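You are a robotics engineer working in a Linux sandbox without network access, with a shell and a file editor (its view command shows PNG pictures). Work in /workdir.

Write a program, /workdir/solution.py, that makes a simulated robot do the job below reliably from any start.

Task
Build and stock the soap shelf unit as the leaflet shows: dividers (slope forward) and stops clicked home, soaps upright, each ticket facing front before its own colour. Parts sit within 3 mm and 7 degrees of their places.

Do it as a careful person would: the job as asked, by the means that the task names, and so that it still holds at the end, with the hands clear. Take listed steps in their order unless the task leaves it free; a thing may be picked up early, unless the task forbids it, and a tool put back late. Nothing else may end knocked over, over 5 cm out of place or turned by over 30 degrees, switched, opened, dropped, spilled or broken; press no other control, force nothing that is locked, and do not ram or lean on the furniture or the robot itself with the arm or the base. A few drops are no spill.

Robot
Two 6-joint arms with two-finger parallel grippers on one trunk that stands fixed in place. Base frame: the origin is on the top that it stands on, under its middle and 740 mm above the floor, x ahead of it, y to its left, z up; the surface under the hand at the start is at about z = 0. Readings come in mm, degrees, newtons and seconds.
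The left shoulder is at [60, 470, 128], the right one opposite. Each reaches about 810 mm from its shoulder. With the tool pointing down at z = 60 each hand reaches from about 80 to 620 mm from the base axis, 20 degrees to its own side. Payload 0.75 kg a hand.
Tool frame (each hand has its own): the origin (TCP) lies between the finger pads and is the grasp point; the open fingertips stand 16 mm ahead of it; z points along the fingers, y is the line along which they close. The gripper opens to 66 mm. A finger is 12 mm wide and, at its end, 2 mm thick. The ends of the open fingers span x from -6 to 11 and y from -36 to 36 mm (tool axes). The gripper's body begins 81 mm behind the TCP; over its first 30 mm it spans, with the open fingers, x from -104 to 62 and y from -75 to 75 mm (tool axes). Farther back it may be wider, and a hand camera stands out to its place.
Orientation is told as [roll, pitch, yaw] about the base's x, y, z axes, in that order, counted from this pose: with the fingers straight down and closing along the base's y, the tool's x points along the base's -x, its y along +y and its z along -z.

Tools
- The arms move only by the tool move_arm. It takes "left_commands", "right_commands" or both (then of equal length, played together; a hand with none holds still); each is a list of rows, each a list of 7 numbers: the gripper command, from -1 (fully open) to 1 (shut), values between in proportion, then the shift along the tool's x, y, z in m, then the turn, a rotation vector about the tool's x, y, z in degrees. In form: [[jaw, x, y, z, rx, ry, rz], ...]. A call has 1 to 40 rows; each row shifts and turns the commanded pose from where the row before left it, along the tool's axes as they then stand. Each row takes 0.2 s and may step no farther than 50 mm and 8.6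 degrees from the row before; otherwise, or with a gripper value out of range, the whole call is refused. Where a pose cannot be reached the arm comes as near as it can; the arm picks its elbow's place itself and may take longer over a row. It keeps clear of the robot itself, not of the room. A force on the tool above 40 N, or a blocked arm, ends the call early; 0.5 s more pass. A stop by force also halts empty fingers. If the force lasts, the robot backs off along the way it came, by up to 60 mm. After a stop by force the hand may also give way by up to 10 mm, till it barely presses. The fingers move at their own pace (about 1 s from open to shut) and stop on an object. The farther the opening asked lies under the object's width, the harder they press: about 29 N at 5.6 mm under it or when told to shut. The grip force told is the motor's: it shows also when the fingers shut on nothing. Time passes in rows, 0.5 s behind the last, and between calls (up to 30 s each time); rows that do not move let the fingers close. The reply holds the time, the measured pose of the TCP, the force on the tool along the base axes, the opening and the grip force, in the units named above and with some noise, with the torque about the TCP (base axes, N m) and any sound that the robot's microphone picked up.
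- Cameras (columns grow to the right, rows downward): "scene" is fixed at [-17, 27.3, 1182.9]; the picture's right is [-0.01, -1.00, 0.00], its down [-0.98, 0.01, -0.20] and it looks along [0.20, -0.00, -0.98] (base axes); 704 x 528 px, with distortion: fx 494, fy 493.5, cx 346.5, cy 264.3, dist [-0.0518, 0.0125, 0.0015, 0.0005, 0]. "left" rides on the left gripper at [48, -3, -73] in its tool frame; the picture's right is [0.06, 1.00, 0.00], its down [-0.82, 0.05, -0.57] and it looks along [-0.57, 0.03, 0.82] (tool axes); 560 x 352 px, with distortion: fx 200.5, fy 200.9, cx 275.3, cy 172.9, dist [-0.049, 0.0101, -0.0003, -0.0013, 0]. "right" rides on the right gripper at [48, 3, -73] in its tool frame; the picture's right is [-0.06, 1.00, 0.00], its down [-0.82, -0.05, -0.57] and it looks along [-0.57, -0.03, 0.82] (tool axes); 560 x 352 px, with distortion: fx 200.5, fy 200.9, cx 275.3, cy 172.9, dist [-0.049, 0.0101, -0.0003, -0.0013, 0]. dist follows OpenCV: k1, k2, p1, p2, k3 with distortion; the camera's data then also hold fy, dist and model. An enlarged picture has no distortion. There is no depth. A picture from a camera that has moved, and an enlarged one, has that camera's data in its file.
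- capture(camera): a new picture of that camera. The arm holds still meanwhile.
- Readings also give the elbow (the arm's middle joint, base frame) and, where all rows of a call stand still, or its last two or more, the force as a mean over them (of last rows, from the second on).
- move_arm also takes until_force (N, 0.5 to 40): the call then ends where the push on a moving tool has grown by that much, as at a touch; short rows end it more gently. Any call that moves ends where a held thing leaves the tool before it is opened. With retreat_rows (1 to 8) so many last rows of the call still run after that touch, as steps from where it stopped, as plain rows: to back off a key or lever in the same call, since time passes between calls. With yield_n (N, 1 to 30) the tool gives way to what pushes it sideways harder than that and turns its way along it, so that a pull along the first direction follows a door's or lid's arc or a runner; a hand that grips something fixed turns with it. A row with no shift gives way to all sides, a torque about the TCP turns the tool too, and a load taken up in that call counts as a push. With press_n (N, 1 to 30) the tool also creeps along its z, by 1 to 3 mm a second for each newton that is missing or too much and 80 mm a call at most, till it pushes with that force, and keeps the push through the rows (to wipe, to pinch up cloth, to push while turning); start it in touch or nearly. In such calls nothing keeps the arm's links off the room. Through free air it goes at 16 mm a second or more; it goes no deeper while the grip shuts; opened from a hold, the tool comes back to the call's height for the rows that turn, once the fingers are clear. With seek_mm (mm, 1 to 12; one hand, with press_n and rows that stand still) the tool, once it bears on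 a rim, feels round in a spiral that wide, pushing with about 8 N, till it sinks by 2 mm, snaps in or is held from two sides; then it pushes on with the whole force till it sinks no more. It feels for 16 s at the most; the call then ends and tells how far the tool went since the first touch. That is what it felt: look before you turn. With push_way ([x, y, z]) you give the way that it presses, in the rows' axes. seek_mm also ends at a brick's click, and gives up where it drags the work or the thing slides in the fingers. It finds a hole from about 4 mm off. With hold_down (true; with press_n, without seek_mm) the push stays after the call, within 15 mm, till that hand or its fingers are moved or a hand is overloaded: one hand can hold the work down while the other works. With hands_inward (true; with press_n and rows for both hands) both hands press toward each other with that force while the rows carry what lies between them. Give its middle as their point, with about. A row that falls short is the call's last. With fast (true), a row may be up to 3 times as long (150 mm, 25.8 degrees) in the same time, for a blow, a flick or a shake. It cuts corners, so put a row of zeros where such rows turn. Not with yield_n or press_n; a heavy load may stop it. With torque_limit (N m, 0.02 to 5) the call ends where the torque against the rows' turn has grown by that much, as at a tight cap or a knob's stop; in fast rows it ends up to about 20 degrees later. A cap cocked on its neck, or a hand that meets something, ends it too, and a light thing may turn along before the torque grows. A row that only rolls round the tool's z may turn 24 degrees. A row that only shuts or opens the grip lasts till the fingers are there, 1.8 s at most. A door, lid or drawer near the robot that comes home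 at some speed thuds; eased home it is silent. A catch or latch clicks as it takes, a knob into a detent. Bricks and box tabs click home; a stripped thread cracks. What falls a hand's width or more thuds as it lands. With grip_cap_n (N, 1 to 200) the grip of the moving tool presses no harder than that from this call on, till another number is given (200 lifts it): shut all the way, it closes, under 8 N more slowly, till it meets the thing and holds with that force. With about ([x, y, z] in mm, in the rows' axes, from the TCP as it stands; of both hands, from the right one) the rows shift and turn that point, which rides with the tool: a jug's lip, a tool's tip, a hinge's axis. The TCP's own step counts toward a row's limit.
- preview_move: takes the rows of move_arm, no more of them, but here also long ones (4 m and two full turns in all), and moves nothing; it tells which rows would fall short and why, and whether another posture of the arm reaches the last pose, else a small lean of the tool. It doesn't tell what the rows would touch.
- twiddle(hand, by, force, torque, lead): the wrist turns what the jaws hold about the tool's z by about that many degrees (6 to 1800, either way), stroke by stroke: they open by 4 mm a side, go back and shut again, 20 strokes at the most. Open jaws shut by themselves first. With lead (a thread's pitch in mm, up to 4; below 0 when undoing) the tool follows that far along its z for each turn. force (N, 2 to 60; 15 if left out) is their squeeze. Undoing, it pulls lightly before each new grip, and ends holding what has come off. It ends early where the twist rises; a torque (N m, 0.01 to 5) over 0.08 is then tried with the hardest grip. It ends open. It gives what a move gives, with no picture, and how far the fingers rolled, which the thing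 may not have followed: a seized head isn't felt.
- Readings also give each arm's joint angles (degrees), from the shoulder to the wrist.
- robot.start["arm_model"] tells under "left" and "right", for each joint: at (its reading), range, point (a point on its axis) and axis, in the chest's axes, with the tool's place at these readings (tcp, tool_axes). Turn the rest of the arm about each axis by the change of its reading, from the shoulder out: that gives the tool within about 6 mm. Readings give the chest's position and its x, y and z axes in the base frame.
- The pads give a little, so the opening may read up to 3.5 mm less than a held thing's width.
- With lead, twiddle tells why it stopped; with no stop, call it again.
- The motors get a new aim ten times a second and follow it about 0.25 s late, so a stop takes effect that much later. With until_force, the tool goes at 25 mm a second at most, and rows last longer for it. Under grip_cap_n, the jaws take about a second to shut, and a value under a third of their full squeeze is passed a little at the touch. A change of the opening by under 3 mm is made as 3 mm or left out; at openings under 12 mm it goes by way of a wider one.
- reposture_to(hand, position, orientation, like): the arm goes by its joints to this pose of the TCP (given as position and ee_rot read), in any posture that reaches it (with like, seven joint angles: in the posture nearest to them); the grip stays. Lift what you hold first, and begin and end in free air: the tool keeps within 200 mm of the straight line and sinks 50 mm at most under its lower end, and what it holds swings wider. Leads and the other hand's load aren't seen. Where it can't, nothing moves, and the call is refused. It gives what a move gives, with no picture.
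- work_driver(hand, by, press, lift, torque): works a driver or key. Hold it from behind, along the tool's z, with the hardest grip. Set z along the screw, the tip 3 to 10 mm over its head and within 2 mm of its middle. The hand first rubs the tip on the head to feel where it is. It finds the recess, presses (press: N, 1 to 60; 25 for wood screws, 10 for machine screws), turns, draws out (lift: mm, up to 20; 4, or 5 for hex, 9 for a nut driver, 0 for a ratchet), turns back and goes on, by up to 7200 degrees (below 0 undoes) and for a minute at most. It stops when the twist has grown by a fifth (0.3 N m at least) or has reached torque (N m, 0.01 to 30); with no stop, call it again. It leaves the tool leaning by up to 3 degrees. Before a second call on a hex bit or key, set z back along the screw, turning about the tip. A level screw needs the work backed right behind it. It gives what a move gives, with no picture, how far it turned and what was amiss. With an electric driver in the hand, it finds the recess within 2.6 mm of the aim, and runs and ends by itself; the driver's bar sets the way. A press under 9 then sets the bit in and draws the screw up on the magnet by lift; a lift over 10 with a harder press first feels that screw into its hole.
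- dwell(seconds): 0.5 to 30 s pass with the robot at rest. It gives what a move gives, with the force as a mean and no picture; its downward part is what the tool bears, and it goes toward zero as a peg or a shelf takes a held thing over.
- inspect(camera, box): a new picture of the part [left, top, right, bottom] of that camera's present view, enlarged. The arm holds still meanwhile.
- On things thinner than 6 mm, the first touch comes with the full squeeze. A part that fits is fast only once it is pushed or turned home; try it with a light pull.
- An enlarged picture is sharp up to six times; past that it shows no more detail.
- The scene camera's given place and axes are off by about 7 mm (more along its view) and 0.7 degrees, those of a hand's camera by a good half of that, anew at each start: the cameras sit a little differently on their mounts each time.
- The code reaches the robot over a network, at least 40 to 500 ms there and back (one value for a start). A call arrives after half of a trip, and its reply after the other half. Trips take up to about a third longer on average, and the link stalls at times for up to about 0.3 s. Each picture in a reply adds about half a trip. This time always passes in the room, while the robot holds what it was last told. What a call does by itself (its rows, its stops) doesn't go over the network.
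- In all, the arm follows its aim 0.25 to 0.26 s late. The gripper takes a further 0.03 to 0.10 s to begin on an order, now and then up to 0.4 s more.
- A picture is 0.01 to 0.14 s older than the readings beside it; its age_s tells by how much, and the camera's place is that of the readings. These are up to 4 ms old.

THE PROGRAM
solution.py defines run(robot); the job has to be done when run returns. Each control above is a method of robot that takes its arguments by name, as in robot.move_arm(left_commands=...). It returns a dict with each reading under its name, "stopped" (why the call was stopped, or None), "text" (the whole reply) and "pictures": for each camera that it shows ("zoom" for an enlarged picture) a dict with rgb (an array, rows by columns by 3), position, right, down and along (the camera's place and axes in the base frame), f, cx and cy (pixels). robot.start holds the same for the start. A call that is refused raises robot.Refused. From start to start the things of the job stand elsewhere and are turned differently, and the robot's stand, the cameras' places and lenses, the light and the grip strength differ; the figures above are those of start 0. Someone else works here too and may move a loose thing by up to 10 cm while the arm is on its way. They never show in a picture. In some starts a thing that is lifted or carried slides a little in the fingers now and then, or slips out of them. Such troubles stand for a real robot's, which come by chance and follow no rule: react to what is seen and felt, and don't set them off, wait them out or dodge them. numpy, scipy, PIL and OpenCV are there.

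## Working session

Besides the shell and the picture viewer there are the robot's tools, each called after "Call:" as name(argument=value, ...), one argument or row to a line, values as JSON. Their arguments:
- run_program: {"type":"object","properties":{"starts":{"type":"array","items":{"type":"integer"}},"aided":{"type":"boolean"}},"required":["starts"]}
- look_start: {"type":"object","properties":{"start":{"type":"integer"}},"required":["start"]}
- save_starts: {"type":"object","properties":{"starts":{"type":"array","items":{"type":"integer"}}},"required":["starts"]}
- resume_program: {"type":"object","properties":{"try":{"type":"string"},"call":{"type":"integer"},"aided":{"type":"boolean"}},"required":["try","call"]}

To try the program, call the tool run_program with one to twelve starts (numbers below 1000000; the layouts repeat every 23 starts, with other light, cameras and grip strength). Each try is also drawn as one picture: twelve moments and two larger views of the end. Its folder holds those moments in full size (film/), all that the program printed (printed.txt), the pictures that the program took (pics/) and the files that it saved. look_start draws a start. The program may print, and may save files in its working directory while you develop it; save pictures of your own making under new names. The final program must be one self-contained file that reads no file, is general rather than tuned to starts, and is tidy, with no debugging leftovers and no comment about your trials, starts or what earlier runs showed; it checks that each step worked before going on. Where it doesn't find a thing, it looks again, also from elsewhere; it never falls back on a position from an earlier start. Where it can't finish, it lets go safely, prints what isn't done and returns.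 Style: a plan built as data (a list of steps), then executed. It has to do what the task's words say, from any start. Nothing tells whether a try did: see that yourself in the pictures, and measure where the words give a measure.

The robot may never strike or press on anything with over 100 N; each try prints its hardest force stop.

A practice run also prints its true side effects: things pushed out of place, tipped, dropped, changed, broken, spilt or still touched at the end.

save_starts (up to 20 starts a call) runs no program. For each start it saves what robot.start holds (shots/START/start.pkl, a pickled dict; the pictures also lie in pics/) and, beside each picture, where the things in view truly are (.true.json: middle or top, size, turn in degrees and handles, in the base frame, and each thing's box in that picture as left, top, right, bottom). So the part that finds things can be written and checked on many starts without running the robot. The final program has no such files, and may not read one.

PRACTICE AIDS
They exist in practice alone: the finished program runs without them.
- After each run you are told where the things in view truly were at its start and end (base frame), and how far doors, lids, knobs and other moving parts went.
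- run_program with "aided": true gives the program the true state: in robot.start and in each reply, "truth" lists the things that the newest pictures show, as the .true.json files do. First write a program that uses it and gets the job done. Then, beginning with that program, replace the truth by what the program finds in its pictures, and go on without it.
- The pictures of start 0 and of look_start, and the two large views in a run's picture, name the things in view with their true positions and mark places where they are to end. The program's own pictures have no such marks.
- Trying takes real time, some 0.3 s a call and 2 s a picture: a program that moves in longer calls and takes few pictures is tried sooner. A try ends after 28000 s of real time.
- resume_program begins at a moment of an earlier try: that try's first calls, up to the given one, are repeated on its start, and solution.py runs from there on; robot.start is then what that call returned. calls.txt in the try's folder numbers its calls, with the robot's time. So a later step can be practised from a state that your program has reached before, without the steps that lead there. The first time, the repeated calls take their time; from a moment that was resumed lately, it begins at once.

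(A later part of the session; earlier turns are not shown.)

Call:
run_program(
  starts=[0,1,2,3,6,7,8,9],
  aided=true,
)

```text
start 0: the program ran to its end; ended at 1243 s after 974 calls; force stops 0; side effects: none; picture: runs/013_start0/film.png
truly, at the start (base frame, mm): green price ticket middle [132.0, 97.0, 23.0], turned -87.0 degrees; green soap carton middle [265.0, -370.0, 42.0], turned 88.0 degrees; green soap carton middle [381.0, -375.0, 42.0], turned 115.0 degrees; pink price ticket middle [136.0, 33.0, 23.0], turned -87.0 degrees; pink soap carton middle [181.0, -407.0, 42.0], turned -68.0 degrees; pink soap carton middle [413.0, -188.0, 42.0], turned -95.0 degrees; orange price ticket middle [129.0, 161.0, 23.0], turned -87.0 degrees; orange soap carton middle [292.0, -462.0, 42.0], turned 179.0 degrees; orange soap carton middle [404.0, -503.0, 42.0], turned 58.0 degrees; divider middle [262.0, 104.0, 35.0], turned -177.0 degrees; divider middle [298.0, 106.0, 35.0], turned -177.0 degrees; divider middle [334.0, 108.0, 35.0], turned -177.0 degrees; divider middle [370.0, 110.0, 35.0], turned -177.0 degrees; front stop middle [169.0, 163.0, 23.0], turned -87.0 degrees; back stop middle [216.0, 166.0, 36.0], turned -87.0 degrees; front stop middle [172.0, 99.0, 23.0], turned -87.0 degrees
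truly, at the end (base frame, mm): green price ticket middle [225.0, -87.0, 26.0], turned -90.0 degrees; green soap carton middle [270.0, -84.0, 60.0], turned 90.0 degrees; green soap carton middle [408.0, -342.0, 14.0], turned 95.0 degrees; pink price ticket middle [226.0, -150.0, 26.0], turned -90.0 degrees; pink soap carton middle [159.0, -178.0, 14.0], turned 91.0 degrees; pink soap carton middle [139.0, -99.0, 27.0], turned 89.0 degrees; orange price ticket middle [225.0, -214.0, 26.0], turned -90.0 degrees; orange soap carton middle [272.0, -216.0, 60.0], turned -90.0 degrees; orange soap carton middle [300.0, -212.0, 60.0], turned 90.0 degrees; divider middle [292.0, -246.0, 38.0], turned -90.0 degrees; divider middle [292.0, -182.0, 38.0], turned -90.0 degrees; divider middle [292.0, -118.0, 38.0], turned -90.0 degrees; divider middle [292.0, -54.0, 38.0], turned -90.0 degrees; front stop middle [255.0, -86.0, 26.0], turned -90.0 degrees; back stop middle [323.0, -86.0, 39.0], turned -91.0 degrees; front stop middle [255.0, -150.0, 26.0], turned -90.0 degrees

start 1: the program ran to its end; ended at 1065 s after 740 calls; force stops 1, the hardest at 40 N; side effects: none; picture: runs/013_start1/film.png
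truly, at the start (base frame, mm): green price ticket middle [145.0, 277.0, 23.0], turned -99.0 degrees; green soap carton middle [372.0, -155.0, 42.0], turned -152.0 degrees; green soap carton middle [272.0, -240.0, 42.0], turned 15.0 degrees; pink price ticket middle [135.0, 213.0, 23.0], turned -99.0 degrees; pink soap carton middle [350.0, -274.0, 42.0], turned -23.0 degrees; pink soap carton middle [271.0, -327.0, 42.0], turned 103.0 degrees; orange price ticket middle [154.0, 340.0, 23.0], turned -99.0 degrees; orange soap carton middle [155.0, 89.0, 42.0], turned -106.0 degrees; orange soap carton middle [87.0, 9.0, 42.0], turned 77.0 degrees; divider middle [273.0, 257.0, 35.0], turned 171.0 degrees; divider middle [309.0, 251.0, 35.0], turned 171.0 degrees; divider middle [344.0, 246.0, 35.0], turned 171.0 degrees; divider middle [380.0, 240.0, 35.0], turned 171.0 degrees; front stop middle [194.0, 334.0, 23.0], turned -99.0 degrees; back stop middle [241.0, 326.0, 36.0], turned -99.0 degrees; front stop middle [184.0, 270.0, 23.0], turned -99.0 degrees
truly, at the end (base frame, mm): green price ticket middle [226.0, 65.0, 26.0], turned -90.0 degrees; green soap carton middle [271.0, 64.0, 60.0], turned -90.0 degrees; green soap carton middle [300.0, 63.0, 60.0], turned 90.0 degrees; pink price ticket middle [226.0, 1.0, 26.0], turned -90.0 degrees; pink soap carton middle [271.0, 1.0, 60.0], turned 89.0 degrees; pink soap carton middle [300.0, 1.0, 60.0], turned 90.0 degrees; orange price ticket middle [226.0, -64.0, 26.0], turned -90.0 degrees; orange soap carton middle [270.0, -64.0, 60.0], turned -90.0 degrees; orange soap carton middle [297.0, -64.0, 60.0], turned 90.0 degrees; divider middle [292.0, -96.0, 38.0], turned -90.0 degrees; divider middle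 [292.0, -32.0, 38.0], turned -90.0 degrees; divider middle [292.0, 32.0, 38.0], turned -90.0 degrees; divider middle [292.0, 96.0, 38.0], turned -90.0 degrees; front stop middle [255.0, 64.0, 26.0], turned -90.0 degrees; front stop middle [255.0, 0.0, 26.0], turned -90.0 degrees; back stop middle [323.0, 0.0, 39.0], turned -90.0 degrees

start 2: the program ran to its end; ended at 999 s after 733 calls; force stops 0; side effects: none; picture: runs/013_start2/film.png
truly, at the start (base frame, mm): green price ticket middle [199.0, 173.0, 23.0], turned -89.0 degrees; green soap carton middle [180.0, -264.0, 42.0], turned 80.0 degrees; green soap carton middle [374.0, -346.0, 42.0], turned -109.0 degrees; pink price ticket middle [201.0, 109.0, 23.0], turned -89.0 degrees; pink soap carton middle [84.0, -113.0, 42.0], turned 2.0 degrees; pink soap carton middle [306.0, -287.0, 42.0], turned 103.0 degrees; orange price ticket middle [197.0, 237.0, 23.0], turned -89.0 degrees; orange soap carton middle [431.0, -69.0, 42.0], turned 51.0 degrees; orange soap carton middle [331.0, -442.0, 42.0], turned 11.0 degrees; divider middle [329.0, 177.0, 35.0], turned -179.0 degrees; divider middle [365.0, 178.0, 35.0], turned -179.0 degrees; divider middle [401.0, 179.0, 35.0], turned -179.0 degrees; divider middle [437.0, 180.0, 35.0], turned -179.0 degrees; front stop middle [237.0, 238.0, 23.0], turned -89.0 degrees; back stop middle [285.0, 240.0, 36.0], turned -89.0 degrees; front stop middle [239.0, 174.0, 23.0], turned -89.0 degrees
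truly, at the end (base frame, mm): green price ticket middle [223.0, -34.0, 26.0], turned -89.0 degrees; green soap carton middle [269.0, -31.0, 60.0], turned 90.0 degrees; green soap carton middle [297.0, -33.0, 60.0], turned -89.0 degrees; pink price ticket middle [224.0, -99.0, 26.0], turned -89.0 degrees; pink soap carton middle [298.0, -98.0, 60.0], turned -89.0 degrees; pink soap carton middle [270.0, -99.0, 60.0], turned 90.0 degrees; orange price ticket middle [224.0, -162.0, 26.0], turned -89.0 degrees; orange soap carton middle [298.0, -160.0, 60.0], turned -90.0 degrees; orange soap carton middle [269.0, -164.0, 60.0], turned 90.0 degrees; divider middle [291.0, -193.0, 38.0], turned -90.0 degrees; divider middle [290.0, -129.0, 38.0], turned -89.0 degrees; divider middle [289.0, -65.0, 38.0], turned -89.0 degrees; divider middle [289.0, -1.0, 38.0], turned -89.0 degrees; front stop middle [252.0, -34.0, 26.0], turned -90.0 degrees; back stop middle [320.0, -33.0, 39.0], turned -89.0 degrees; front stop middle [253.0, -98.0, 26.0], turned -89.0 degrees

start 3: the program ran to its end; ended at 12 s after 7 calls; force stops 0; side effects: none; picture: runs/013_start3/film.png
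truly, at the start (base frame, mm): green price ticket middle [184.0, 89.0, 23.0], turned -82.0 degrees; green soap carton middle [114.0, -60.0, 42.0], turned 59.0 degrees; green soap carton middle [330.0, -350.0, 42.0], turned 93.0 degrees; pink price ticket middle [194.0, 25.0, 23.0], turned -82.0 degrees; pink soap carton middle [265.0, -414.0, 42.0], turned -32.0 degrees; pink soap carton middle [159.0, -342.0, 42.0], turned -148.0 degrees; orange price ticket middle [175.0, 152.0, 23.0], turned -82.0 degrees; orange soap carton middle [143.0, -185.0, 42.0], turned -3.0 degrees; orange soap carton middle [446.0, -287.0, 42.0], turned 53.0 degrees; divider middle [313.0, 107.0, 35.0], turned -172.0 degrees; divider middle [349.0, 113.0, 35.0], turned -172.0 degrees; divider middle [384.0, 118.0, 35.0], turned -172.0 degrees; divider middle [420.0, 123.0, 35.0], turned -172.0 degrees; front stop middle [215.0, 158.0, 23.0], turned -82.0 degrees; back stop middle [262.0, 165.0, 36.0], turned -82.0 degrees; front stop middle [224.0, 94.0, 23.0], turned -82.0 degrees
truly, at the end (base frame, mm): green price ticket middle [184.0, 89.0, 23.0], turned -82.0 degrees; green soap carton middle [114.0, -60.0, 42.0], turned 59.0 degrees; green soap carton middle [330.0, -350.0, 42.0], turned 93.0 degrees; pink price ticket middle [194.0, 25.0, 23.0], turned -82.0 degrees; pink soap carton middle [265.0, -414.0, 42.0], turned -32.0 degrees; pink soap carton middle [159.0, -342.0, 42.0], turned -148.0 degrees; orange price ticket middle [175.0, 152.0, 23.0], turned -82.0 degrees; orange soap carton middle [143.0, -185.0, 42.0], turned -3.0 degrees; orange soap carton middle [446.0, -287.0, 42.0], turned 53.0 degrees; divider middle [313.0, 107.0, 35.0], turned -172.0 degrees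; divider middle [349.0, 113.0, 35.0], turned -172.0 degrees; divider middle [384.0, 118.0, 35.0], turned -172.0 degrees; divider middle [420.0, 123.0, 35.0], turned -172.0 degrees; front stop middle [215.0, 158.0, 23.0], turned -82.0 degrees; back stop middle [262.0, 165.0, 36.0], turned -82.0 degrees; front stop middle [224.0, 94.0, 23.0], turned -82.0 degrees
line 1741, in run
    try: _run(Recorder(robot))
         ~~~~^^^^^^^^^^^^^^^^^
  File "solution.py", line 1665, in run
    job.prepare()
    ~~~~~~~~~~~^^
  File "solution.py", line 1598, in prepare
    self.room.find_fixtures()
    ~~~~~~~~~~~~~~~~~~~~~~~^^
  File "solution.py", line 1171, in find_fixtures
    raise Trouble(f"the {name} was not found")
<run_path>.Trouble: the rack was not found

start 6: the program ran to its end; ended at 441 s after 702 calls; force stops 1, the hardest at 51 N; side effects: none; picture: runs/013_start6/film.png
truly, at the start (base frame, mm): green price ticket middle [190.0, 225.0, 23.0], turned -95.0 degrees; green soap carton middle [344.0, -217.0, 42.0], turned 114.0 degrees; green soap carton middle [279.0, -429.0, 42.0], turned 129.0 degrees; pink price ticket middle [185.0, 161.0, 23.0], turned -95.0 degrees; pink soap carton middle [150.0, -205.0, 42.0], turned -8.0 degrees; pink soap carton middle [470.0, -257.0, 42.0], turned 176.0 degrees; orange price ticket middle [196.0, 289.0, 23.0], turned -95.0 degrees; orange soap carton middle [91.0, -25.0, 42.0], turned 44.0 degrees; orange soap carton middle [98.0, -324.0, 42.0], turned -138.0 degrees; divider middle [320.0, 214.0, 35.0], turned 175.0 degrees; divider middle [356.0, 211.0, 35.0], turned 175.0 degrees; divider middle [392.0, 208.0, 35.0], turned 175.0 degrees; divider middle [428.0, 205.0, 35.0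], turned 175.0 degrees; front stop middle [236.0, 285.0, 23.0], turned -95.0 degrees; back stop middle [283.0, 281.0, 36.0], turned -95.0 degrees; front stop middle [230.0, 222.0, 23.0], turned -95.0 degrees
truly, at the end (base frame, mm): green price ticket middle [195.0, 225.0, 23.0], turned -94.0 degrees; green soap carton middle [344.0, -217.0, 42.0], turned 114.0 degrees; green soap carton middle [279.0, -429.0, 42.0], turned 129.0 degrees; pink price ticket middle [190.0, 161.0, 23.0], turned -94.0 degrees; pink soap carton middle [150.0, -205.0, 42.0], turned -8.0 degrees; pink soap carton middle [470.0, -257.0, 42.0], turned 176.0 degrees; orange price ticket middle [200.0, 289.0, 23.0], turned -94.0 degrees; orange soap carton middle [91.0, -25.0, 42.0], turned 44.0 degrees; orange soap carton middle [98.0, -324.0, 42.0], turned -138.0 degrees; divider middle [286.0, 128.0, 101.0], turned -93.0 degrees; divider middle [360.0, 212.0, 35.0], turned 176.0 degrees; divider middle [396.0, 210.0, 35.0], turned 176.0 degrees; divider middle [432.0, 207.0, 35.0], turned 176.0 degrees; front stop middle [239.0, 286.0, 23.0], turned -94.0 degrees; back stop middle [286.0, 282.0, 36.0], turned -94.0 degrees; front stop middle [235.0, 222.0, 23.0], turned -94.0 degrees

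start 7: the program ran to its end; ended at 924 s after 731 calls; force stops 1, the hardest at 40 N; side effects: none; picture: runs/013_start7/film.png
truly, at the start (base frame, mm): green price ticket middle [230.0, 183.0, 23.0], turned -80.0 degrees; green soap carton middle [346.0, -312.0, 42.0], turned 122.0 degrees; green soap carton middle [279.0, -220.0, 42.0], turned -44.0 degrees; pink price ticket middle [241.0, 120.0, 23.0], turned -80.0 degrees; pink soap carton middle [449.0, 48.0, 42.0], turned -164.0 degrees; pink soap carton middle [332.0, -436.0, 42.0], turned 56.0 degrees; orange price ticket middle [219.0, 246.0, 23.0], turned -80.0 degrees; orange soap carton middle [432.0, -64.0, 42.0], turned 122.0 degrees; orange soap carton middle [427.0, -279.0, 42.0], turned -124.0 degrees; divider middle [358.0, 206.0, 35.0], turned -170.0 degrees; divider middle [393.0, 212.0, 35.0], turned -170.0 degrees; divider middle [429.0, 219.0, 35.0], turned -170.0 degrees; divider middle [464.0, 225.0, 35.0], turned -170.0 degrees; front stop middle [258.0, 253.0, 23.0], turned -80.0 degrees; back stop middle [305.0, 262.0, 36.0], turned -80.0 degrees; front stop middle [269.0, 190.0, 23.0], turned -80.0 degrees
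truly, at the end (base frame, mm): green price ticket middle [226.0, 15.0, 26.0], turned -90.0 degrees; green soap carton middle [297.0, 16.0, 60.0], turned 90.0 degrees; green soap carton middle [270.0, 14.0, 60.0], turned -89.0 degrees; pink price ticket middle [226.0, -49.0, 26.0], turned -90.0 degrees; pink soap carton middle [300.0, -49.0, 60.0], turned -89.0 degrees; pink soap carton middle [271.0, -49.0, 60.0], turned 90.0 degrees; orange price ticket middle [227.0, -114.0, 26.0], turned -90.0 degrees; orange soap carton middle [300.0, -112.0, 60.0], turned -90.0 degrees; orange soap carton middle [271.0, -114.0, 60.0], turned -90.0 degrees; divider middle [293.0, -145.0, 38.0], turned -90.0 degrees; divider middle [292.0, -81.0, 38.0], turned -90.0 degrees; divider middle [292.0, -17.0, 38.0], turned -90.0 degrees; divider middle [291.0, 47.0, 38.0], turned -90.0 degrees; front stop middle [255.0, 15.0, 26.0], turned -89.0 degrees; back stop middle [323.0, 15.0, 39.0], turned -90.0 degrees; front stop middle [255.0, -49.0, 26.0], turned -90.0 degrees

start 8: the program ran to its end; ended at 10 s after 7 calls; force stops 0; side effects: none; picture: runs/013_start8/film.png
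truly, at the start (base frame, mm): green price ticket middle [158.0, 225.0, 23.0], turned -89.0 degrees; green soap carton middle [410.0, -113.0, 42.0], turned -118.0 degrees; green soap carton middle [270.0, -276.0, 42.0], turned -51.0 degrees; pink price ticket middle [159.0, 161.0, 23.0], turned -89.0 degrees; pink soap carton middle [406.0, 59.0, 42.0], turned -94.0 degrees; pink soap carton middle [390.0, -212.0, 42.0], turned 155.0 degrees; orange price ticket middle [156.0, 289.0, 23.0], turned -89.0 degrees; orange soap carton middle [114.0, 36.0, 42.0], turned -45.0 degrees; orange soap carton middle [492.0, -262.0, 42.0], turned -159.0 degrees; divider middle [288.0, 228.0, 35.0], turned -179.0 degrees; divider middle [323.0, 229.0, 35.0], turned -179.0 degrees; divider middle [359.0, 230.0, 35.0], turned -179.0 degrees; divider middle [395.0, 231.0, 35.0], turned -179.0 degrees; front stop middle [196.0, 290.0, 23.0], turned -89.0 degrees; back stop middle [244.0, 291.0, 36.0], turned -89.0 degrees; front stop middle [198.0, 226.0, 23.0], turned -89.0 degrees
truly, at the end (base frame, mm): green price ticket middle [158.0, 225.0, 23.0], turned -89.0 degrees; green soap carton middle [410.0, -113.0, 42.0], turned -118.0 degrees; green soap carton middle [270.0, -276.0, 42.0], turned -51.0 degrees; pink price ticket middle [159.0, 161.0, 23.0], turned -89.0 degrees; pink soap carton middle [406.0, 59.0, 42.0], turned -94.0 degrees; pink soap carton middle [390.0, -212.0, 42.0], turned 155.0 degrees; orange price ticket middle [156.0, 289.0, 23.0], turned -89.0 degrees; orange soap carton middle [114.0, 36.0, 42.0], turned -45.0 degrees; orange soap carton middle [492.0, -262.0, 42.0], turned -159.0 degrees; divider middle [288.0, 228.0, 35.0], turned -179.0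 degrees; divider middle [323.0, 229.0, 35.0], turned -179.0 degrees; divider middle [359.0, 230.0, 35.0], turned -179.0 degrees; divider middle [395.0, 231.0, 35.0], turned -179.0 degrees; front stop middle [196.0, 290.0, 23.0], turned -89.0 degrees; back stop middle [244.0, 291.0, 36.0], turned -89.0 degrees; front stop middle [198.0, 226.0, 23.0], turned -89.0 degrees
line 1741, in run
    try: _run(Recorder(robot))
         ~~~~^^^^^^^^^^^^^^^^^
  File "solution.py", line 1665, in run
    job.prepare()
    ~~~~~~~~~~~^^
  File "solution.py", line 1598, in prepare
    self.room.find_fixtures()
    ~~~~~~~~~~~~~~~~~~~~~~~^^
  File "solution.py", line 1171, in find_fixtures
    raise Trouble(f"the {name} was not found")
<run_path>.Trouble: the rack was not found

start 9: the program ran to its end; ended at 2003 s after 1431 calls; force stops 23, the hardest at 48 N; side effects: none; picture: runs/013_start9/film.png
truly, at the start (base frame, mm): green price ticket middle [235.0, 199.0, 23.0], turned -88.0 degrees; green soap carton middle [320.0, -326.0, 42.0], turned 99.0 degrees; green soap carton middle [254.0, -248.0, 42.0], turned -65.0 degrees; pink price ticket middle [237.0, 135.0, 23.0], turned -88.0 degrees; pink soap carton middle [100.0, -230.0, 42.0], turned 156.0 degrees; pink soap carton middle [487.0, -313.0, 42.0], turned -103.0 degrees; orange price ticket middle [233.0, 263.0, 23.0], turned -88.0 degrees; orange soap carton middle [386.0, -138.0, 42.0], turned -87.0 degrees; orange soap carton middle [444.0, -61.0, 42.0], turned -4.0 degrees; divider middle [365.0, 204.0, 35.0], turned -178.0 degrees; divider middle [401.0, 205.0, 35.0], turned -178.0 degrees; divider middle [437.0, 206.0, 35.0], turned -178.0 degrees; divider middle [473.0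, 208.0, 35.0], turned -178.0 degrees; front stop middle [273.0, 264.0, 23.0], turned -88.0 degrees; back stop middle [320.0, 266.0, 36.0], turned -88.0 degrees; front stop middle [275.0, 200.0, 23.0], turned -88.0 degrees
truly, at the end (base frame, mm): green price ticket middle [235.0, 8.0, 26.0], turned -94.0 degrees; green soap carton middle [280.0, 2.0, 60.0], turned 86.0 degrees; green soap carton middle [145.0, 37.0, 27.0], turned -180.0 degrees; pink price ticket middle [232.0, -57.0, 26.0], turned -94.0 degrees; pink soap carton middle [276.0, -60.0, 60.0], turned 87.0 degrees; pink soap carton middle [306.0, -60.0, 60.0], turned 86.0 degrees; orange price ticket middle [227.0, -120.0, 26.0], turned -94.0 degrees; orange soap carton middle [272.0, -126.0, 60.0], turned -94.0 degrees; orange soap carton middle [301.0, -124.0, 60.0], turned -94.0 degrees; divider middle [291.0, -159.0, 38.0], turned -94.0 degrees; divider middle [295.0, -92.0, 38.0], turned -94.0 degrees; divider middle [299.0, -28.0, 38.0], turned -94.0 degrees; divider middle [304.0, 35.0, 38.0], turned -94.0 degrees; front stop middle [265.0, 6.0, 26.0], turned -94.0 degrees; back stop middle [320.0, 266.0, 36.0], turned -88.0 degrees; front stop middle [260.0, -58.0, 26.0], turned -93.0 degrees
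```

```bash
cd /workdir; for s in 3 8; do head -4 runs/013_start$s/log.txt | cut -c1-150; done; for s in 0 1 2 6 7 9; do echo == $s; grep "TROUBLE\|!!" runs/013_start$s/log.txt | grep -v "None snap" | cut -c1-130 | awk '{k=$3$4$5$6$7$8; if(k!=p) print; p=k}' | head -24; done
```

```text
   6    10   fit scene base [ 1.3 -1.3  5.4 -0.5 -2.7 -0.5] 1109 0.62
   7    10   fit scene rack [ 0.5  5.8  1.9 -0.1  1.  -0.3] 461 0.20
   7    10 Traceback (most recent call last):
  File "solution.py", line 1741, in run
   6     9   fit scene base [-4.   0.5 10.7  0.  -2.5  0.3] 1166 0.65
   7     9   fit scene rack [  7.7  -2.  -10.3  -0.9   0.9   1.8] 685 0.30
   7     9 Traceback (most recent call last):
  File "solution.py", line 1741, in run
== 0
 447   602   !! stopped in row 9 (right hand): the held thing left the tool; the commanded pose is now the measured one thud []
 447   602 TROUBLE travel the right arm was stopped: stopped in row 9 (right hand): the held thing left the tool; the commanded po
 455   614 TROUBLE check_hold a soap slipped out
 551   739 TROUBLE carry_out the base is not where it was
 578   779 TROUBLE carry_out a soap is not where it was
 595   803 TROUBLE take the fingers missed a soap
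 610   823 TROUBLE take a soap is not where it was
 628   850 TROUBLE take the fingers missed a soap
 640   866 TROUBLE take a soap is not where it was
 657   890 TROUBLE take the fingers missed a soap
 698   945 TROUBLE advance no soap was found
 746   973 TROUBLE take a soap is not where it was
 842  1075 TROUBLE lower_soap the base is not where it was
 850  1088 TROUBLE carry_out the base is not where it was
 870  1115 TROUBLE carry_out a soap is not where it was
 880  1131 TROUBLE take a soap is not where it was
== 1
 230   334   !! stopped in row 2 (left hand): the force on the tool passed its limit at 40 N (the readings are from after the stop
 431   598 TROUBLE carry_out a ticket does not go into its place
 705  1010 TROUBLE take a soap is not where it was
== 2
  86   124   !! None pop []
== 6
  97   112 TROUBLE carry_out the base is not where it was
  98   115   !! stopped in row 12 (left hand): the force on the tool passed its limit at 51 N (the readings are from after the sto
  98   115 TROUBLE recover the left arm was stopped: stopped in row 12 (left hand): the force on the tool passed its limit at 51 N
 165   181 TROUBLE carry_out a divider does not go into its place
 246   261   !! None pop []
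 260   274 TROUBLE carry_out a divider does not go into its place
 261   276   !! stopped in row 8 (left hand): the arm was blocked; the commanded pose is now the measured one None []
 261   276 TROUBLE recover the left arm was stopped: stopped in row 8 (left hand): the arm was blocked; the commanded pose is now 
 262   278   !! stopped in row 6 (left hand): the held thing left the tool; the commanded pose is now the measured one None []
 262   278 TROUBLE recover the left arm was stopped: stopped in row 6 (left hand): the held thing left the tool; the commanded pos
 267   282 TROUBLE recover the base was not found
== 7
 297   365   !! stopped in row 2 (left hand): the force on the tool passed its limit at 40 N (the readings are from after the stop
 640   800 TROUBLE take a soap is not where it was
== 9
 259   375   !! stopped in row 2 (left hand): the force on the tool passed its limit at 40 N (the readings are from after the stop
 274   393   !! stopped in row 4 (left hand): the force on the tool passed its limit at 40 N (the readings are from after the stop
 296   419   !! stopped in row 2 (left hand): the force on the tool passed its limit at 40 N (the readings are from after the stop
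 297   420   !! stopped in row 4 (left hand): the force on the tool passed its limit at 41 N (the readings are from after the stop
 308   434   !! stopped in row 2 (left hand): the force on the tool passed its limit at 40 N (the readings are from after the stop
 309   436   !! stopped in row 4 (left hand): the force on the tool passed its limit at 40 N (the readings are from after the stop
 319   448   !! stopped in row 2 (left hand): the force on the tool passed its limit at 40 N (the readings are from after the stop
 320   450   !! stopped in row 4 (left hand): the force on the tool passed its limit at 40 N (the readings are from after the stop
 335   467   !! stopped in row 2 (left hand): the force on the tool passed its limit at 40 N (the readings are from after the stop
 336   469   !! stopped in row 4 (left hand): the force on the tool passed its limit at 40 N (the readings are from after the stop
 353   488   !! stopped in row 2 (left hand): the force on the tool passed its limit at 40 N (the readings are from after the stop
 354   490   !! stopped in row 4 (left hand): the force on the tool passed its limit at 42 N (the readings are from after the stop
 372   511   !! stopped in row 2 (left hand): the force on the tool passed its limit at 40 N (the readings are from after the stop
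 373   512   !! stopped in row 4 (left hand): the force on the tool passed its limit at 40 N (the readings are from after the stop
 375   515 TROUBLE carry_out a back stop does not go into its place
 456   630   !! stopped in row 9 (left hand): the force on the tool passed its limit at 40 N (the readings are from after the stop
 456   630 TROUBLE go the left arm was stopped: stopped in row 9 (left hand): the force on the tool passed its limit at 40 N (the 
 457   631   !! stopped in row 4 (left hand): the force on the tool passed its limit at 40 N (the readings are from after the stop
 457   631 TROUBLE recover the left arm was stopped: stopped in row 4 (left hand): the force on the tool passed its limit at 40 N 
 458   638   !! None pop []
 486   679   !! None thud []
 494   692 TROUBLE take the fingers missed a back stop
1024  1462 TROUBLE carry_out a soap does not go into its place
1031  1478 TROUBLE carry_out the base is not where it was
```

```bash
cd /workdir && awk '$1>=22 && $1<=112' runs/013_start6/log.txt | cut -c1-140 | grep -v "part soap" | head -75
```

```text
  22    38   fit left base [ 0.6  0.5 -0.4  0.3 -0.3  0.1] 1229 0.74
  30    43 soaps [('g', 338, -217, 25), ('g', 273, -430, 41), ('p', 464, -258, 85), ('p', 142, -204, 82), ('o', 83, -23, 134), ('o', 91, -32
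  30    43 STEP divider 1 from the right
  31    43 soaps [('g', 338, -217, 25), ('g', 273, -430, 41), ('p', 464, -258, 85), ('p', 142, -204, 82), ('o', 83, -23, 134), ('o', 91, -32
  31    43 HOP left rack [130.   0.] -> base [ 9.1 32. ] 4/18/-0 yaw -90 7.58
  32    49   travel [ 0.6  0.2 -1.   0.  -0.3  0.1]
  33    49   fit left rack [ 0.5 -0.4  0.2 -0.2  0.   0.2] 1001 0.90
  33    49   part divider [0.  0.  0.  0.1 0.  0. ] 144 1.00 true-believed [ 7.7 -1.2  0. ] yaw 175.0 tilt 0
  34    51   go [-0.8 -0.3 -0.7  0.  -0.2 -0.1]
  35    51   fit left rack [0.2 0.  0.  0.  0.  0.1] 922 0.90
  35    51   part divider [-0.1  0.   0.   0.2  0.1  0. ] 146 1.00 true-believed [ 7.7 -1.4  0. ] yaw 175.0 tilt 0
  35    51   settle 0 [-0.7 -0.3 -0.7  0.  -0.2  0. ] -> [-0.7 -0.3 -0.7  0.  -0.2  0. ]
  36    52   go [-0.5 -0.8  0.3 -0.1 -0.2 -0.1]
  37    52   fit left rack [0.1 0.2 0.2 0.  0.  0. ] 711 0.90
  37    52   part divider [-0.1  0.   0.1  0.   0.1  0. ] 144 1.00 true-believed [ 7.6 -1.4  0. ] yaw 175.0 tilt 0
  37    52   settle 0 [-0.4 -0.7  0.5  0.  -0.2 -0.1] -> [-0.4 -0.7  0.5  0.  -0.2 -0.1]
  40    56   jaw 0 2.80 27.70 [ 0.   0.   0.2  0.  -0.1  0.1]
  41    57   go [-1.1  1.   0.9 -0.2  0.2  0.1]
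  42    57   hold 2.8 divider [0.2 1.2 2.3 3.1 0.2 0. ] 101 0.89 true-believed [ 8.2 -2.5 -0.2] yaw 175.0 tilt 1
  42    57   held [ 0.  -0.8  0.5  0.   0.   0. ]
  43    63   travel [ 2.3  1.4  2.9 -0.1 -0.3  0. ]
  44    63   fit left base [-0.3 -0.6 -0.8 -0.1 -0.3  0.1] 760 0.75
  45    63   hold 2.8 divider [ 0.  -1.7  1.2 -3.5  0.  -0.2] 79 0.71 true-believed [ 7.5  0.2 -8.6] yaw -90.0 tilt 4
  46    65   go [-1.8 -0.7  1.1 -0.1  0.2 -0.1]
  47    65   fit left base [-0.2 -0.3 -0.4 -0.2 -0.2  0.1] 722 0.77
  47    65   hold 2.8 divider [ 0.   1.6 -7.   1.6  0.1 -0.2] 111 0.99 true-believed [ 8.2 -0.5 -6.8] yaw -90.0 tilt 3
  48    66   settle 1 [-1.7 -0.7  0.9 -0.1  0.2 -0.1] -> [-0.4  0.1  0.4  0.1 -0.2 -0.1]
  49    68   go [-0.3  0.9 -4.9  0.3  0.2  0.1]
  50    69   !! None snap []
  50    69   push 5 [ 0.9  0.4  1.1 -0.1  0.1  0. ] [  5.  -13.   17.1]
  51    70   push 0 [ 0.   0.  -0.1  0.   0.   0. ] [ 0.9 -0.9 -0.5]
  51    70   seat False (0, 0) 6.88
  52    71   go [ 1.4 -1.6  3.6 -0.3 -0.1  0.1]
  53    71   fit left base [-0.5  2.7  2.8  1.3  0.  -0.1] 678 0.82
  53    71   hold 3.1 divider [ 0.1  0.2 -5.   2.2 -0.2 -0.2] 113 0.98 true-believed [ 9.2 -0.4 -5.7] yaw -90.0 tilt 1
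  63    80   settle 10 [1.1 0.8 7.4 1.  0.1 0. ] -> [ 0.4 -2.   6.4 -0.8 -0.4  0.1]
  64    82   go [-0.8 -1.8 -0.5 -0.4  0.   0.1]
  65    82   push 5 [0.  0.1 0.2 0.1 0.1 0. ] [-4.9 13.3 -3.2]
  66    83   push 12 [-0.1 -0.1  0.1  0.   0.   0.1] [  6.7 -12.5  16.1]
  67    84   push 18 [0.  0.  0.1 0.  0.  0. ] [  6.6 -12.2  21.2]
  68    86   push 0 [ 0.1  0.1 -0.4  0.  -0.1  0.1] [ -6.8  15.2 -15.6]
  68    86   seat False (0, 0) 3.47
  69    87   go [ 1.3 -0.3  3.7 -0.2 -0.1 -0.1]
  70    87   fit left base [ 0.   2.5  1.8  1.  -0.2 -0.1] 502 0.55
  70    87   hold 3.1 divider [ 0.   0.  -4.9  2.1 -0.3 -0.3] 113 0.99 true-believed [ 9.9 -0.3 -6.4] yaw -90.0 tilt 3
  72    89   settle 2 [-0.3 -0.3  3.  -0.4 -0.2 -0.2] -> [-0.1 -0.1  2.4 -0.4 -0.2 -0.2]
  73    90   go [-1.1 -1.8 -1.4 -0.2  0.  -0.1]
  74    91   push 5 [-0.1  0.1  0.2  0.1  0.   0. ] [ 2.8 -6.4  5.8]
  75    92   push 12 [0.  0.  0.1 0.4 0.  0. ] [  6.9 -14.4  15.6]
  76    93   push 18 [0.  0.  0.  0.1 0.  0. ] [  6.9 -15.3  21. ]
  77    94   push 0 [ 0.   0.1 -0.3  0.   0.   0. ] [  1.2  -4.6 -10.2]
  77    94   seat False (0, 2) 4.30
  78    95   go [-0.2 -1.2  5.9 -0.4 -0.1 -0.2]
  79    95   fit left base [-0.8  3.3  2.7  1.3 -0.1  0.2] 664 0.81
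  79    95   hold 2.8 divider [-0.1  0.7 -5.3  2.4  0.   0.1] 111 0.98 true-believed [ 9.3 -1.5 -6. ] yaw -90.0 tilt 2
  82    98   settle 3 [ 2.8 -0.1  7.  -0.2  0.   0. ] -> [ 1.4  0.1  2.3 -0.2  0.1  0.1]
  83   100   go [-0.2 -2.8 -0.5 -0.4 -0.1  0.3]
  84   100   push 5 [0.  0.  0.1 0.1 0.  0.1] [  5.3 -10.5   3.7]
  85   101   push 12 [ 0.1  0.   0.   0.2 -0.1  0. ] [  8.2 -15.6  14.8]
  86   102   push 18 [0.  0.1 0.1 0.2 0.  0.1] [  6.6 -17.3  18.3]
  87   104   push 0 [ 0.   0.  -0.6  0.   0.   0. ] [ -7.2  13.8 -18.6]
  87   104   seat False (0, -2) 3.87
  88   105   go [ 0.8 -0.4  3.4 -0.3  0.   0.3]
  89   105   fit left base [ 1.6  2.5  0.7  0.8 -0.1 -0.5] 496 0.54
  89   105   hold 3.1 divider [ 0.1 -0.5 -6.2  0.6 -0.3 -0.4] 114 1.00 true-believed [ 9.8 -1.  -6.6] yaw -90.0 tilt 3
  90   106   settle 1 [ 1.4  0.8  1.6 -0.7  0.  -0.3] -> [ 0.6  0.8  1.1 -0.9  0.2  0. ]
  91   107   go [-1.  -1.5 -2.5 -0.5  0.   0.2]
  92   108   push 5 [-0.1  0.1  0.1  0.3  0.   0.1] [ 0.6 -3.1 -1. ]
  93   109   push 12 [ 0.1  0.   0.1  0.4 -0.2  0.1] [  8.8 -20.   12.2]
  94   110   push 18 [ 0.   0.   0.   0.3  0.  -0.1] [  8.3 -17.5  18.5]
  95   111   push 0 [ 0.   0.1 -0.3  0.  -0.1  0.1] [ -0.2   0.5 -15.5]
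  95   111   seat False (1.5, 0) 5.49
  96   112   go [ 0.3 -0.2  2.7 -0.3  0.   0. ]
  97   112   fit left base [ 2.   1.6 -1.1  0.2  0.4  0.3] 327 0.35
  97   112 TROUBLE carry_out the base is not where it was
```

```bash
cd /workdir && awk '$1>=432 && $1<=456' runs/013_start0/log.txt | cut -c1-150 | grep -v "fit \|settle" | head -40; echo; awk '$1>=520 && $1<=552' runs/013_start0/log.txt | cut -c1-150 | grep -v "settle\|soaps" | tail -32
```

```text
 433   583 soaps [('g', 266, -370, -1), ('g', 383, -375, 26), ('p', 181, -408, 23), ('o', 411, -508, 150), ('p', 410, -187, 176), ('o', 294, -470, 87)
 433   583 HOP right table [ 383.2 -375.2] -> base [-12.2  64. ] 54/15/-0 yaw 0 0.15
 434   586   travel [ 0.  -2.3  3.1 -0.2  0.  -0.3]
 435   586   part soap [-3.5  3.6 -1.3  0.   0.2 -0.7] 162 0.82 true-believed [-2.2  0.2  0. ] yaw 115.0 tilt 0
 436   588   go [ 0.5 -1.9  1.2 -0.2 -0.1  0. ]
 437   588   part soap [ 0.  -0.1 -1.6  0.   0.3 -0.2] 188 0.81 true-believed [ 2.5 -1.5  0. ] yaw 115.0 tilt 0
 439   591   go [ 2.2 -1.7  1.3 -0.4  0.  -0.2]
 440   591   part soap [ 0.2 -0.1 -1.2  0.   0.1  0.2] 161 0.58 true-believed [ 2.5 -1.4  0. ] yaw 115.0 tilt 0
 444   597   jaw 0 53.70 8.70 [-1.2  0.5 -0.7  0.  -0.4  0. ]
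 445   598   go [-0.7 -0.7 -0.6 -0.2  0.  -0.2]
 446   598   hold 53.7 soap [-2.3 -0.2 -0.1  0.   0.6 -0.1] 146 0.56 true-believed [ 1.  -3.   0.7] yaw 115.0 tilt 0
 446   598   held [-2.3 -0.2  0.7  0.   0.9 -0.1]
 447   602   !! stopped in row 9 (right hand): the held thing left the tool; the commanded pose is now the measured one thud []
 447   602 TROUBLE travel the right arm was stopped: stopped in row 9 (right hand): the held thing left the tool; the commanded pose is now the measur
 447   602 RECOVER
 453   606 soaps [('g', 266, -370, -1), ('p', 181, -408, 23), ('o', 411, -508, 150), ('p', 410, -187, 176), ('o', 294, -470, 87)]
 453   606 ONWARD right -> base [-12.2  64. ]
 454   614   travel [ 1.2 -1.1 -3.  -0.3  0.3  0.1]
 455   614 TROUBLE check_hold a soap slipped out
 455   614 RECOVER

 531   715   hold 26.9 soap [0.1 3.9 4.3 2.7 0.  0. ] 25 0.24 true-believed [ 3.6 -8.  15.7] yaw -90.0 tilt 25
 531   715   seat False (0, 0) 20.46
 532   717   go [-0.1 -1.  -1.6 -0.2  0.2 -0.1]
 533   717   fit right base [ 0.3  0.2  0.2  0.  -0.1  0. ] 386 0.41
 533   717   hold 26.7 soap [ 0.  14.  13.7  3.3 -0.1 -0.1] 33 0.22 true-believed [ 4.1 -7.8 16.6] yaw -90.0 tilt 26
 534   720   go [ 0.3  0.1  1.9  0.2  0.  -0.1]
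 535   720   fit right base [ 0.   0.2 -0.5  0.   0.   0. ] 413 0.44
 535   720   hold 26.7 soap [ 0.1 13.2  5.9  2.2  0.  -0.1] 34 0.24 true-believed [ 4.3 -8.  15.7] yaw -90.0 tilt 26
 536   722   go [-1.8  1.2 -1.7  0.   0.   0.3]
 537   722   fit right base [ 0.2  0.4  0.   0.2 -0.1 -0.1] 519 0.53
 537   722   hold 26.9 soap [ 0.   9.9  7.6 -0.1  0.   0. ] 27 0.21 true-believed [ 3.5 -7.7 16.8] yaw -91.0 tilt 32
 538   724   go [-4.7  2.3 -5.1 -0.2  0.6  0.3]
 539   724   fit right base [-0.1  0.2 -0.1  0.   0.  -0.1] 545 0.55
 539   724   hold 26.9 soap [ 0.1 13.2 10.3  1.   0.   0. ] 23 0.18 true-believed [  2.8 -10.6  19.9] yaw -90.0 tilt 42
 539   724   seat False (0, 0) 7.25
 540   727   go [-1.7 -1.  -1.1 -0.2  0.4  0.3]
 541   727   fit right base [ 0.   0.  -0.2  0.1  0.   0. ] 342 0.37
 541   727   hold 26.7 soap [ 0.1 23.1  4.9  6.8  0.   0. ] 23 0.16 true-believed [  3.7 -10.8  20. ] yaw -90.0 tilt 42
 544   731   go [-2.5  0.1 -0.1  0.1  0.   0. ]
 545   731   fit right base [ 0.2 -0.1  0.   0.   0.   0. ] 384 0.41
 545   731   hold 26.7 soap [0. 0. 0. 0. 0. 0.] 0 0.00 true-believed [  3.7 -10.7  19.1] yaw -90.0 tilt 41
 546   734   go [-0.5  0.6 -0.5  0.1  0.1  0.3]
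 547   734   fit right base [ 0.   0.2 -0.1  0.1  0.   0. ] 516 0.53
 547   734   hold 26.7 soap [ 0.1 23.4  3.6  8.4  0.   0. ] 24 0.17 true-believed [  3.6 -10.2  19.5] yaw -90.0 tilt 41
 548   736   go [-0.8 -0.4 -4.1 -0.1  0.2  0. ]
 549   736   fit right base [ 0.2  0.4 -0.1  0.   0.  -0.1] 512 0.54
 549   736   hold 26.9 soap [ 0.1 25.2  6.   8.6  0.1  0. ] 23 0.17 true-believed [  3.5 -11.2  20.1] yaw -90.0 tilt 42
 549   736   seat False (0, 2) 6.02
 550   739   go [-0.6  0.   0.5  0.   0.1  0.1]
 551   739   fit right base [ 0.   0.2 -0.2  0.1  0.   0.1] 324 0.36
 551   739 TROUBLE carry_out the base is not where it was
 551   739 RECOVER
```

```bash
cd /workdir && awk '$1>=250 && $1<=280' runs/013_start9/log.txt | cut -c1-130 | grep -v "fit \|settle" | head -40; echo; awk '$1>=484 && $1<=494' runs/013_start9/log.txt | cut -c1-130 | grep -v "fit \|settle" | head -12; grep -n "HOP\|ONWARD" runs/013_start9/log.txt | cut -c1-110 | sed -n 8,18p
```

```text
 250   365   travel [ 2.  -1.1  8.6 -0.7 -0.2  0. ]
 252   365   hold 2.8 back stop [-0.1 -2.8 -3.6  1.   0.3  0.2] 89 0.72 
 253   368   go [ 0.5 -0.5  1.1 -0.1  0.1 -0.1]
 254   368   hold 2.8 back stop [ 0.1  5.8 -0.7  4.4 -0.1  0. ] 43 0.59 
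 255   370   go [-0.4  0.6 -2.9  0.3  0.3 -0.3]
 256   371   push 5 [ 3.3 -1.1  4.1  0.2  0.2  0. ] [-0.4  0.1  3.4]
 257   372   push 12 [ 1.5 -0.4  0.   0.2  0.1  0.3] [ 12.1 -22.7  17.8]
 258   374   push 18 [ 1.9 -0.5 -0.4  0.   0.5  0.1] [ 11.  -23.   23.7]
 259   375   !! stopped in row 2 (left hand): the force on the tool passed its limit at 40 N (the readings are from after the stop
 259   375   push 24 [ 2.1  1.3 -1.2  0.2  0.1  0. ] [ 3.2 -3.4  3.3]
 260   376   push 30 [ 3.4 -1.2 -0.7  0.2  1.   0. ] [  6.2 -11.4  22. ]
 261   377   !! stopped in row 2 (left hand): the force on the tool passed its limit at 43 N (the readings are from after the stop
 261   377   push 35 [ 0.8  1.5 -0.6  0.1  0.1 -0.1] [ 1.3 -2.7  3.1]
 262   379   !! None snap []
 262   379   push 0 [-4.7  0.6 -4.8 -0.3 -0.6  0. ] [ 2.8 -3.8 -3.1]
 262   379   seat False (0, 0) 5.77
 263   380   go [ -1.9   0.5 -12.4   0.5   0.6   0.2]
 264   380   hold 2.8 back stop [ -0.2 -17.5  -1.1 -12.9   0.7   0.2] 61 0.51 
 269   387   go [ 1.1  2.3 -6.3  0.7  0.2 -0.2]
 270   388   push 5 [ 5.8  0.5  4.8  0.1  1.  -0.1] [ 7.  -9.3  7.3]
 271   389   push 12 [ 3.2 -0.4  0.4  0.   0.8  0.2] [ 7.8 -9.9 15.6]
 272   390   push 18 [ 2.8 -0.1  0.9  0.3  0.4  0. ] [  9.2 -17.1  19.6]
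 273   392   !! stopped in row 2 (left hand): the force on the tool passed its limit at 40 N (the readings are from after the stop
 273   392   push 24 [ 2.4  0.9 -1.4  0.1  0.4 -0.1] [ 3.3 -3.9  2.1]
 274   393   !! stopped in row 4 (left hand): the force on the tool passed its limit at 40 N (the readings are from after the stop
 274   393   push 30 [ 3.1  0.5 -1.1  0.1  0.4 -0.2] [ 2.2 -4.   1. ]
 275   395   !! stopped in row 4 (left hand): the force on the tool passed its limit at 45 N (the readings are from after the stop
 275   395   push 35 [ 1.1  0.1 -0.3  0.6  0.7 -0.1] [ 2.5 -2.8  1.1]
 276   396   push 0 [-0.5  0.2 -0.8  0.  -0.1  0. ] [  5.4 -11.9  -1.4]
 276   396   seat False (0, 0) -0.07
 277   398   go [-0.1 -3.9 -0.4 -0.7 -0.2  0.1]
 278   398   hold 3.0 back stop [  0.  -17.6   5.9 -20.7   0.2   0.4] 58 0.57 

 484   671   part back stop [ 0.1 -0.3  0.5  1.   0.6 -0.2] 25 0.33 
 484   671   put [0. 0. 0. 0. 0. 0.]
 485   671 soaps [('g', 315, -330, 9), ('g', 249, -251, 25), ('p', 482, -317, 167), ('p', 94, -232, 65), ('o', 442, -63, 86), ('o'
 485   671 HOP right base [33.2  0. ] -> base [ 33.2 -64. ] 4/12/-0 yaw 90 0.08
 486   679   !! None thud []
 487   685   travel [-0.9 -0.4  0.   0.1  0.   0.2]
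 488   685   part back stop [-0.1  0.3  0.  -0.7 -0.2 -0.1] 46 0.42 
 489   686   go [-0.5  0.1  0.4 -0.1 -0.2  0. ]
 490   686   part back stop [-0.1  0.1  0.  -0.3 -0.4 -0.1] 54 0.45 
 491   689   go [-0.1  0.3  0.   0.   0.   0.3]
 492   689   part back stop [-0.1  0.2  0.2 -0.8 -0.6 -0.1] 59 0.42 
 494   692   jaw 0 0.00 25.60 [-0.1  0.1  0.5 -0.1  0.1  0. ]
283: 212   310 HOP left rack [40. 64.] -> base [-28.  64.] 4/12/-5 yaw -90 5.44
320: 237   344 HOP left rack [ 80. -64.] -> base [ 33.2 -64. ] 4/12/24 yaw -90 3.28
479: 381   524 ONWARD left -> base [ 33.2 -64. ]
529: 463   640 ONWARD left -> base [33.2  0. ]
548: 485   671 HOP right base [33.2  0. ] -> base [ 33.2 -64. ] 4/12/-0 yaw 90 0.08
569: 502   700 HOP right base [33.2  0. ] -> base [ 33.2 -64. ] 4/12/5 yaw 90 3.19
589: 518   724 HOP right base [33.2  0. ] -> base [ 33.2 -64. ] 4/12/-5 yaw 90 6.46
609: 534   747 HOP right base [33.2  0. ] -> base [ 33.2 -64. ] 4/12/10 yaw 90 9.50
631: 550   771 HOP left base [33.2  0. ] -> base [33.2  0. ] 4/12/16 yaw -90 7.10
651: 572   804 HOP left base [33.2  0. ] -> base [33.2  0. ] 4/12/10 yaw -90 10.50
671: 589   831 HOP right base [33.2  0. ] -> base [33.2  0. ] 4/12/-10 yaw 90 12.74
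```

```bash
cd /workdir && cat > /tmp/k1.py <<'E'
import re,sys,numpy as np
for s in sys.argv[2:]:
    hops=[];cur=None
    for l in open(f'/workdir/runs/{sys.argv[1]}_start{s}/log.txt'):
        if ' HOP ' in l or 'ONWARD' in l: cur=dict(n=l.split()[0],h=[],kind='',stop=False);hops.append(cur)
        if cur is None: continue
        if 'left the tool' in l and '!!' in l: cur['h'].append('OUT')
        if ' seat ' in l or 'settle' in l and len(cur['h'])>=3: cur['stop']=True
        m=re.search(r'hold \S+ (\D+) \[.*\] \d+ \S+ ?(true-believed \[(.*)\] yaw \S+ tilt (\S+))?',l)
        if m and not cur['stop']:
            cur['kind']=m[1][0]
            if m[2]: v=np.array(m[3].split(),float);cur['h'].append(f'{v[2]:.0f}/{m[4]}')
            else: cur['h'].append('?')
    print(s,' '.join(f"{h['kind']}{h['n']}:{','.join(h['h'])}" for h in hops if h['h']))
E
python3 /tmp/k1.py 013 0 1 2 7 9; awk '$1>=509 && $1<=530' runs/013_start0/log.txt | cut -c1-150 | grep -v "fit \|soaps" | tail -22
```

```text
0 d31:-1/1,-3/0,-2/0 d55:-2/0,-2/0,-2/0 d79:0/0,-0/0,-0/0 d108:0/0,-2/2,-3/2 f136:?,?,? f163:3/1,2/0,2/0 f193:1/0,-0/0,1/0 f219:2/0,0/0,-0/0 b247:?,?,? b274:?,?,? b303:-1/1,-2/0,-2/0 t330:-2/0,-3/0,-3/1 t373:0/1,-4/1,-3/1 t405:1/1,-1/0,0/0 s433:1/0,OUT s463:2/0,1/0,-1/3 s508:1/0,1/0,2/4 s565:17/46,17/46,17/45 s665:2/1,-0/0,2/1 s769:1/0,1/2,1/2 s856:15/18,15/18,16/18 s925:1/0,1/2,1/0
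1 d31:1/0,1/0,1/0 d57:1/0,0/0,1/0 d84:0/0,-1/0,0/0 d110:1/0,-4/1,-3/1 f134:?,?,? f159:-0/0,-1/0,0/0 f184:0/0,-0/0,0/0 b209:?,?,? b236:?,?,? b264:0/0,0/0,0/0 t290:0/0,-2/2,-5/2 t323:1/0,-1/0,0/0 t347:0/0,-6/0,-5/1 t436:-5/0,-4/0 s475:2/0,-0/1,0/0 s518:-0/0,1/3,0/3 s549:1/0,1/0,1/0 s579:-1/0,1/0,0/0 s609:1/0,1/1,2/1 s638:-10/1,-9/0,1/2 s671:1/1,1/1,1/2 s712:2/0,-0/1,0/2
2 d31:-1/0,-5/2,-5/1 d71:0/2,-5/1,-5/1 d97:1/1,-4/2,-4/1 d138:1/1,0/0,0/0 d166:2/1,2/1,2/0 d194:2/1,1/0,2/0 f219:?,?,? f250:1/1,1/3,1/0 f277:1/0,-2/1,0/0 b306:?,?,? b335:?,?,? b365:0/0,1/0,1/0 t394:0/0,-1/0,0/0 t418:1/0,1/0,0/0 t442:-0/0,-1/0,-0/0 t468:1/0,-0/0,1/0 s495:-0/0,1/1,1/1 s548:2/0,2/1,4/2 s606:2/0,0/0,1/0 s638:2/0,2/1,2/1 s668:1/0,-4/1,-4/1 s700:2/0,1/3,1/2
7 d32:1/0,-2/0,1/0 d57:2/2,1/2,1/2 d84:-0/1,-1/0,-1/0 d113:1/0,-0/1,1/0 d140:-0/0,0/0,1/0 f168:?,?,? f195:?,?,? f222:1/0,-4/0,-0/0 f250:0/0,-0/0,-1/0 b277:?,?,? b303:?,?,? b334:1/0,-0/0,1/0 t360:1/0,-1/1,1/0 t385:0/1,-0/0,-0/0 t419:0/0,-0/0,1/0 t444:1/0,0/0,1/0 s470:2/0,2/0,2/0 s499:2/0,1/1,3/4 s534:3/0,1/1,1/0 s565:3/0,1/0,2/1 s593:1/0,1/1,2/0 s701:4/0,1/1,2/1
9 d31:1/0,0/0,0/0 d55:-1/2,-1/2,-1/1 d83:0/0,-0/1,-1/0 d110:1/1,-0/0,0/0 d135:1/0,-2/0,-1/0 f161:?,?,? f188:1/1,1/0,1/0 f212:-0/1,-1/0,-0/0 b237:?,?,? b381:?,? b463:?,? t827:0/0,-0/0,-0/0 t851:1/0,0/0,1/0 t877:1/0,-1/0,1/0 t902:0/1,-1/0,-1/0 s927:2/0,1/0,-0/2 s1036:21/55,19/60,12/82 s1060:-10/0,1/1,1/1 s1092:-2/1,1/2,4/5 s1175:17/17,17/17,16/16 s1200:2/1,2/0,2/1 s1231:3/1,-1/0,2/1 s1263:-9/0,1/1,1/1 s1350:2/0,1/0,2/1 s1399:3/0,1/3,2/1
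 509   688   travel [ 0.  -2.4  1.1 -0.2  0.4  0. ]
 510   688   part soap [ 0.  -1.3 -1.   0.2  0.  -1.1] 125 0.99 true-believed [ 3.  -0.6  0. ] yaw -95.0 tilt 0
 511   690   go [-2.   0.5 -0.1 -0.1  0.3  0. ]
 512   690   part soap [-0.1  0.  -1.1  0.2  0.  -0.1] 126 1.00 true-believed [ 2.9 -1.9  0. ] yaw -95.0 tilt 0
 513   692   settle 1 [-2.   0.5 -0.2 -0.1  0.3 -0.2] -> [-0.7  0.   1.1 -0.2 -0.2 -0.2]
 514   693   go [ 0.1  0.7 -1.   0.1  0.   0. ]
 515   693   part soap [ 0.   0.  -0.9  0.3 -0.1 -0.2] 146 0.98 true-believed [ 2.8 -1.9  0. ] yaw -95.0 tilt 0
 515   693   settle 0 [ 0.3  0.9 -0.9 -0.1  0.2 -0.2] -> [ 0.3  0.9 -0.9 -0.1  0.2 -0.2]
 518   698   jaw 0 26.70 8.00 [ 0.3 -0.3  0.   0.2  0.  -0.1]
 519   700   go [-1.6 -0.1 -0.1  0.   0.1  0.2]
 520   700   hold 26.7 soap [ 0.3 -0.7 -0.4 -0.1 -0.1 -0.3] 110 0.93 true-believed [ 3.2 -1.3  0.8] yaw -96.0 tilt 0
 520   700   held [ 0.3 -1.5 -1.3  0.  -0.1 -0.3]
 521   705   travel [ 2.1 -0.2  2.1  0.1 -0.4  0.2]
 522   705   hold 26.7 soap [-0.2  4.4  0.6  3.6  0.   0. ] 102 0.71 true-believed [ 4.  -2.   1.1] yaw -90.0 tilt 0
 523   707   go [-0.9  0.1  3.9  0.3 -0.2  0.3]
 524   707   hold 26.7 soap [0.1 3.6 2.  3.8 0.3 0.5] 96 0.56 true-believed [ 3.  -0.3  1.5] yaw -90.0 tilt 4
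 527   711   settle 3 [-1.2  3.8  2.2  4.3  0.1 -0.1] -> [-0.7 -0.9  0.3 -0.4  0.1  0.1]
 528   712   go [-1.2  0.5 -3.1  0.   0.2 -0.4]
 529   712   hold 27.0 soap [ 0.   4.1  2.   1.9 -0.4 -0.5] 88 0.44 true-believed [3.4 0.4 1.1] yaw -90.0 tilt 9
 530   715   go [-2.5  0.7 -5.6 -0.2  0.4 -0.1]
```

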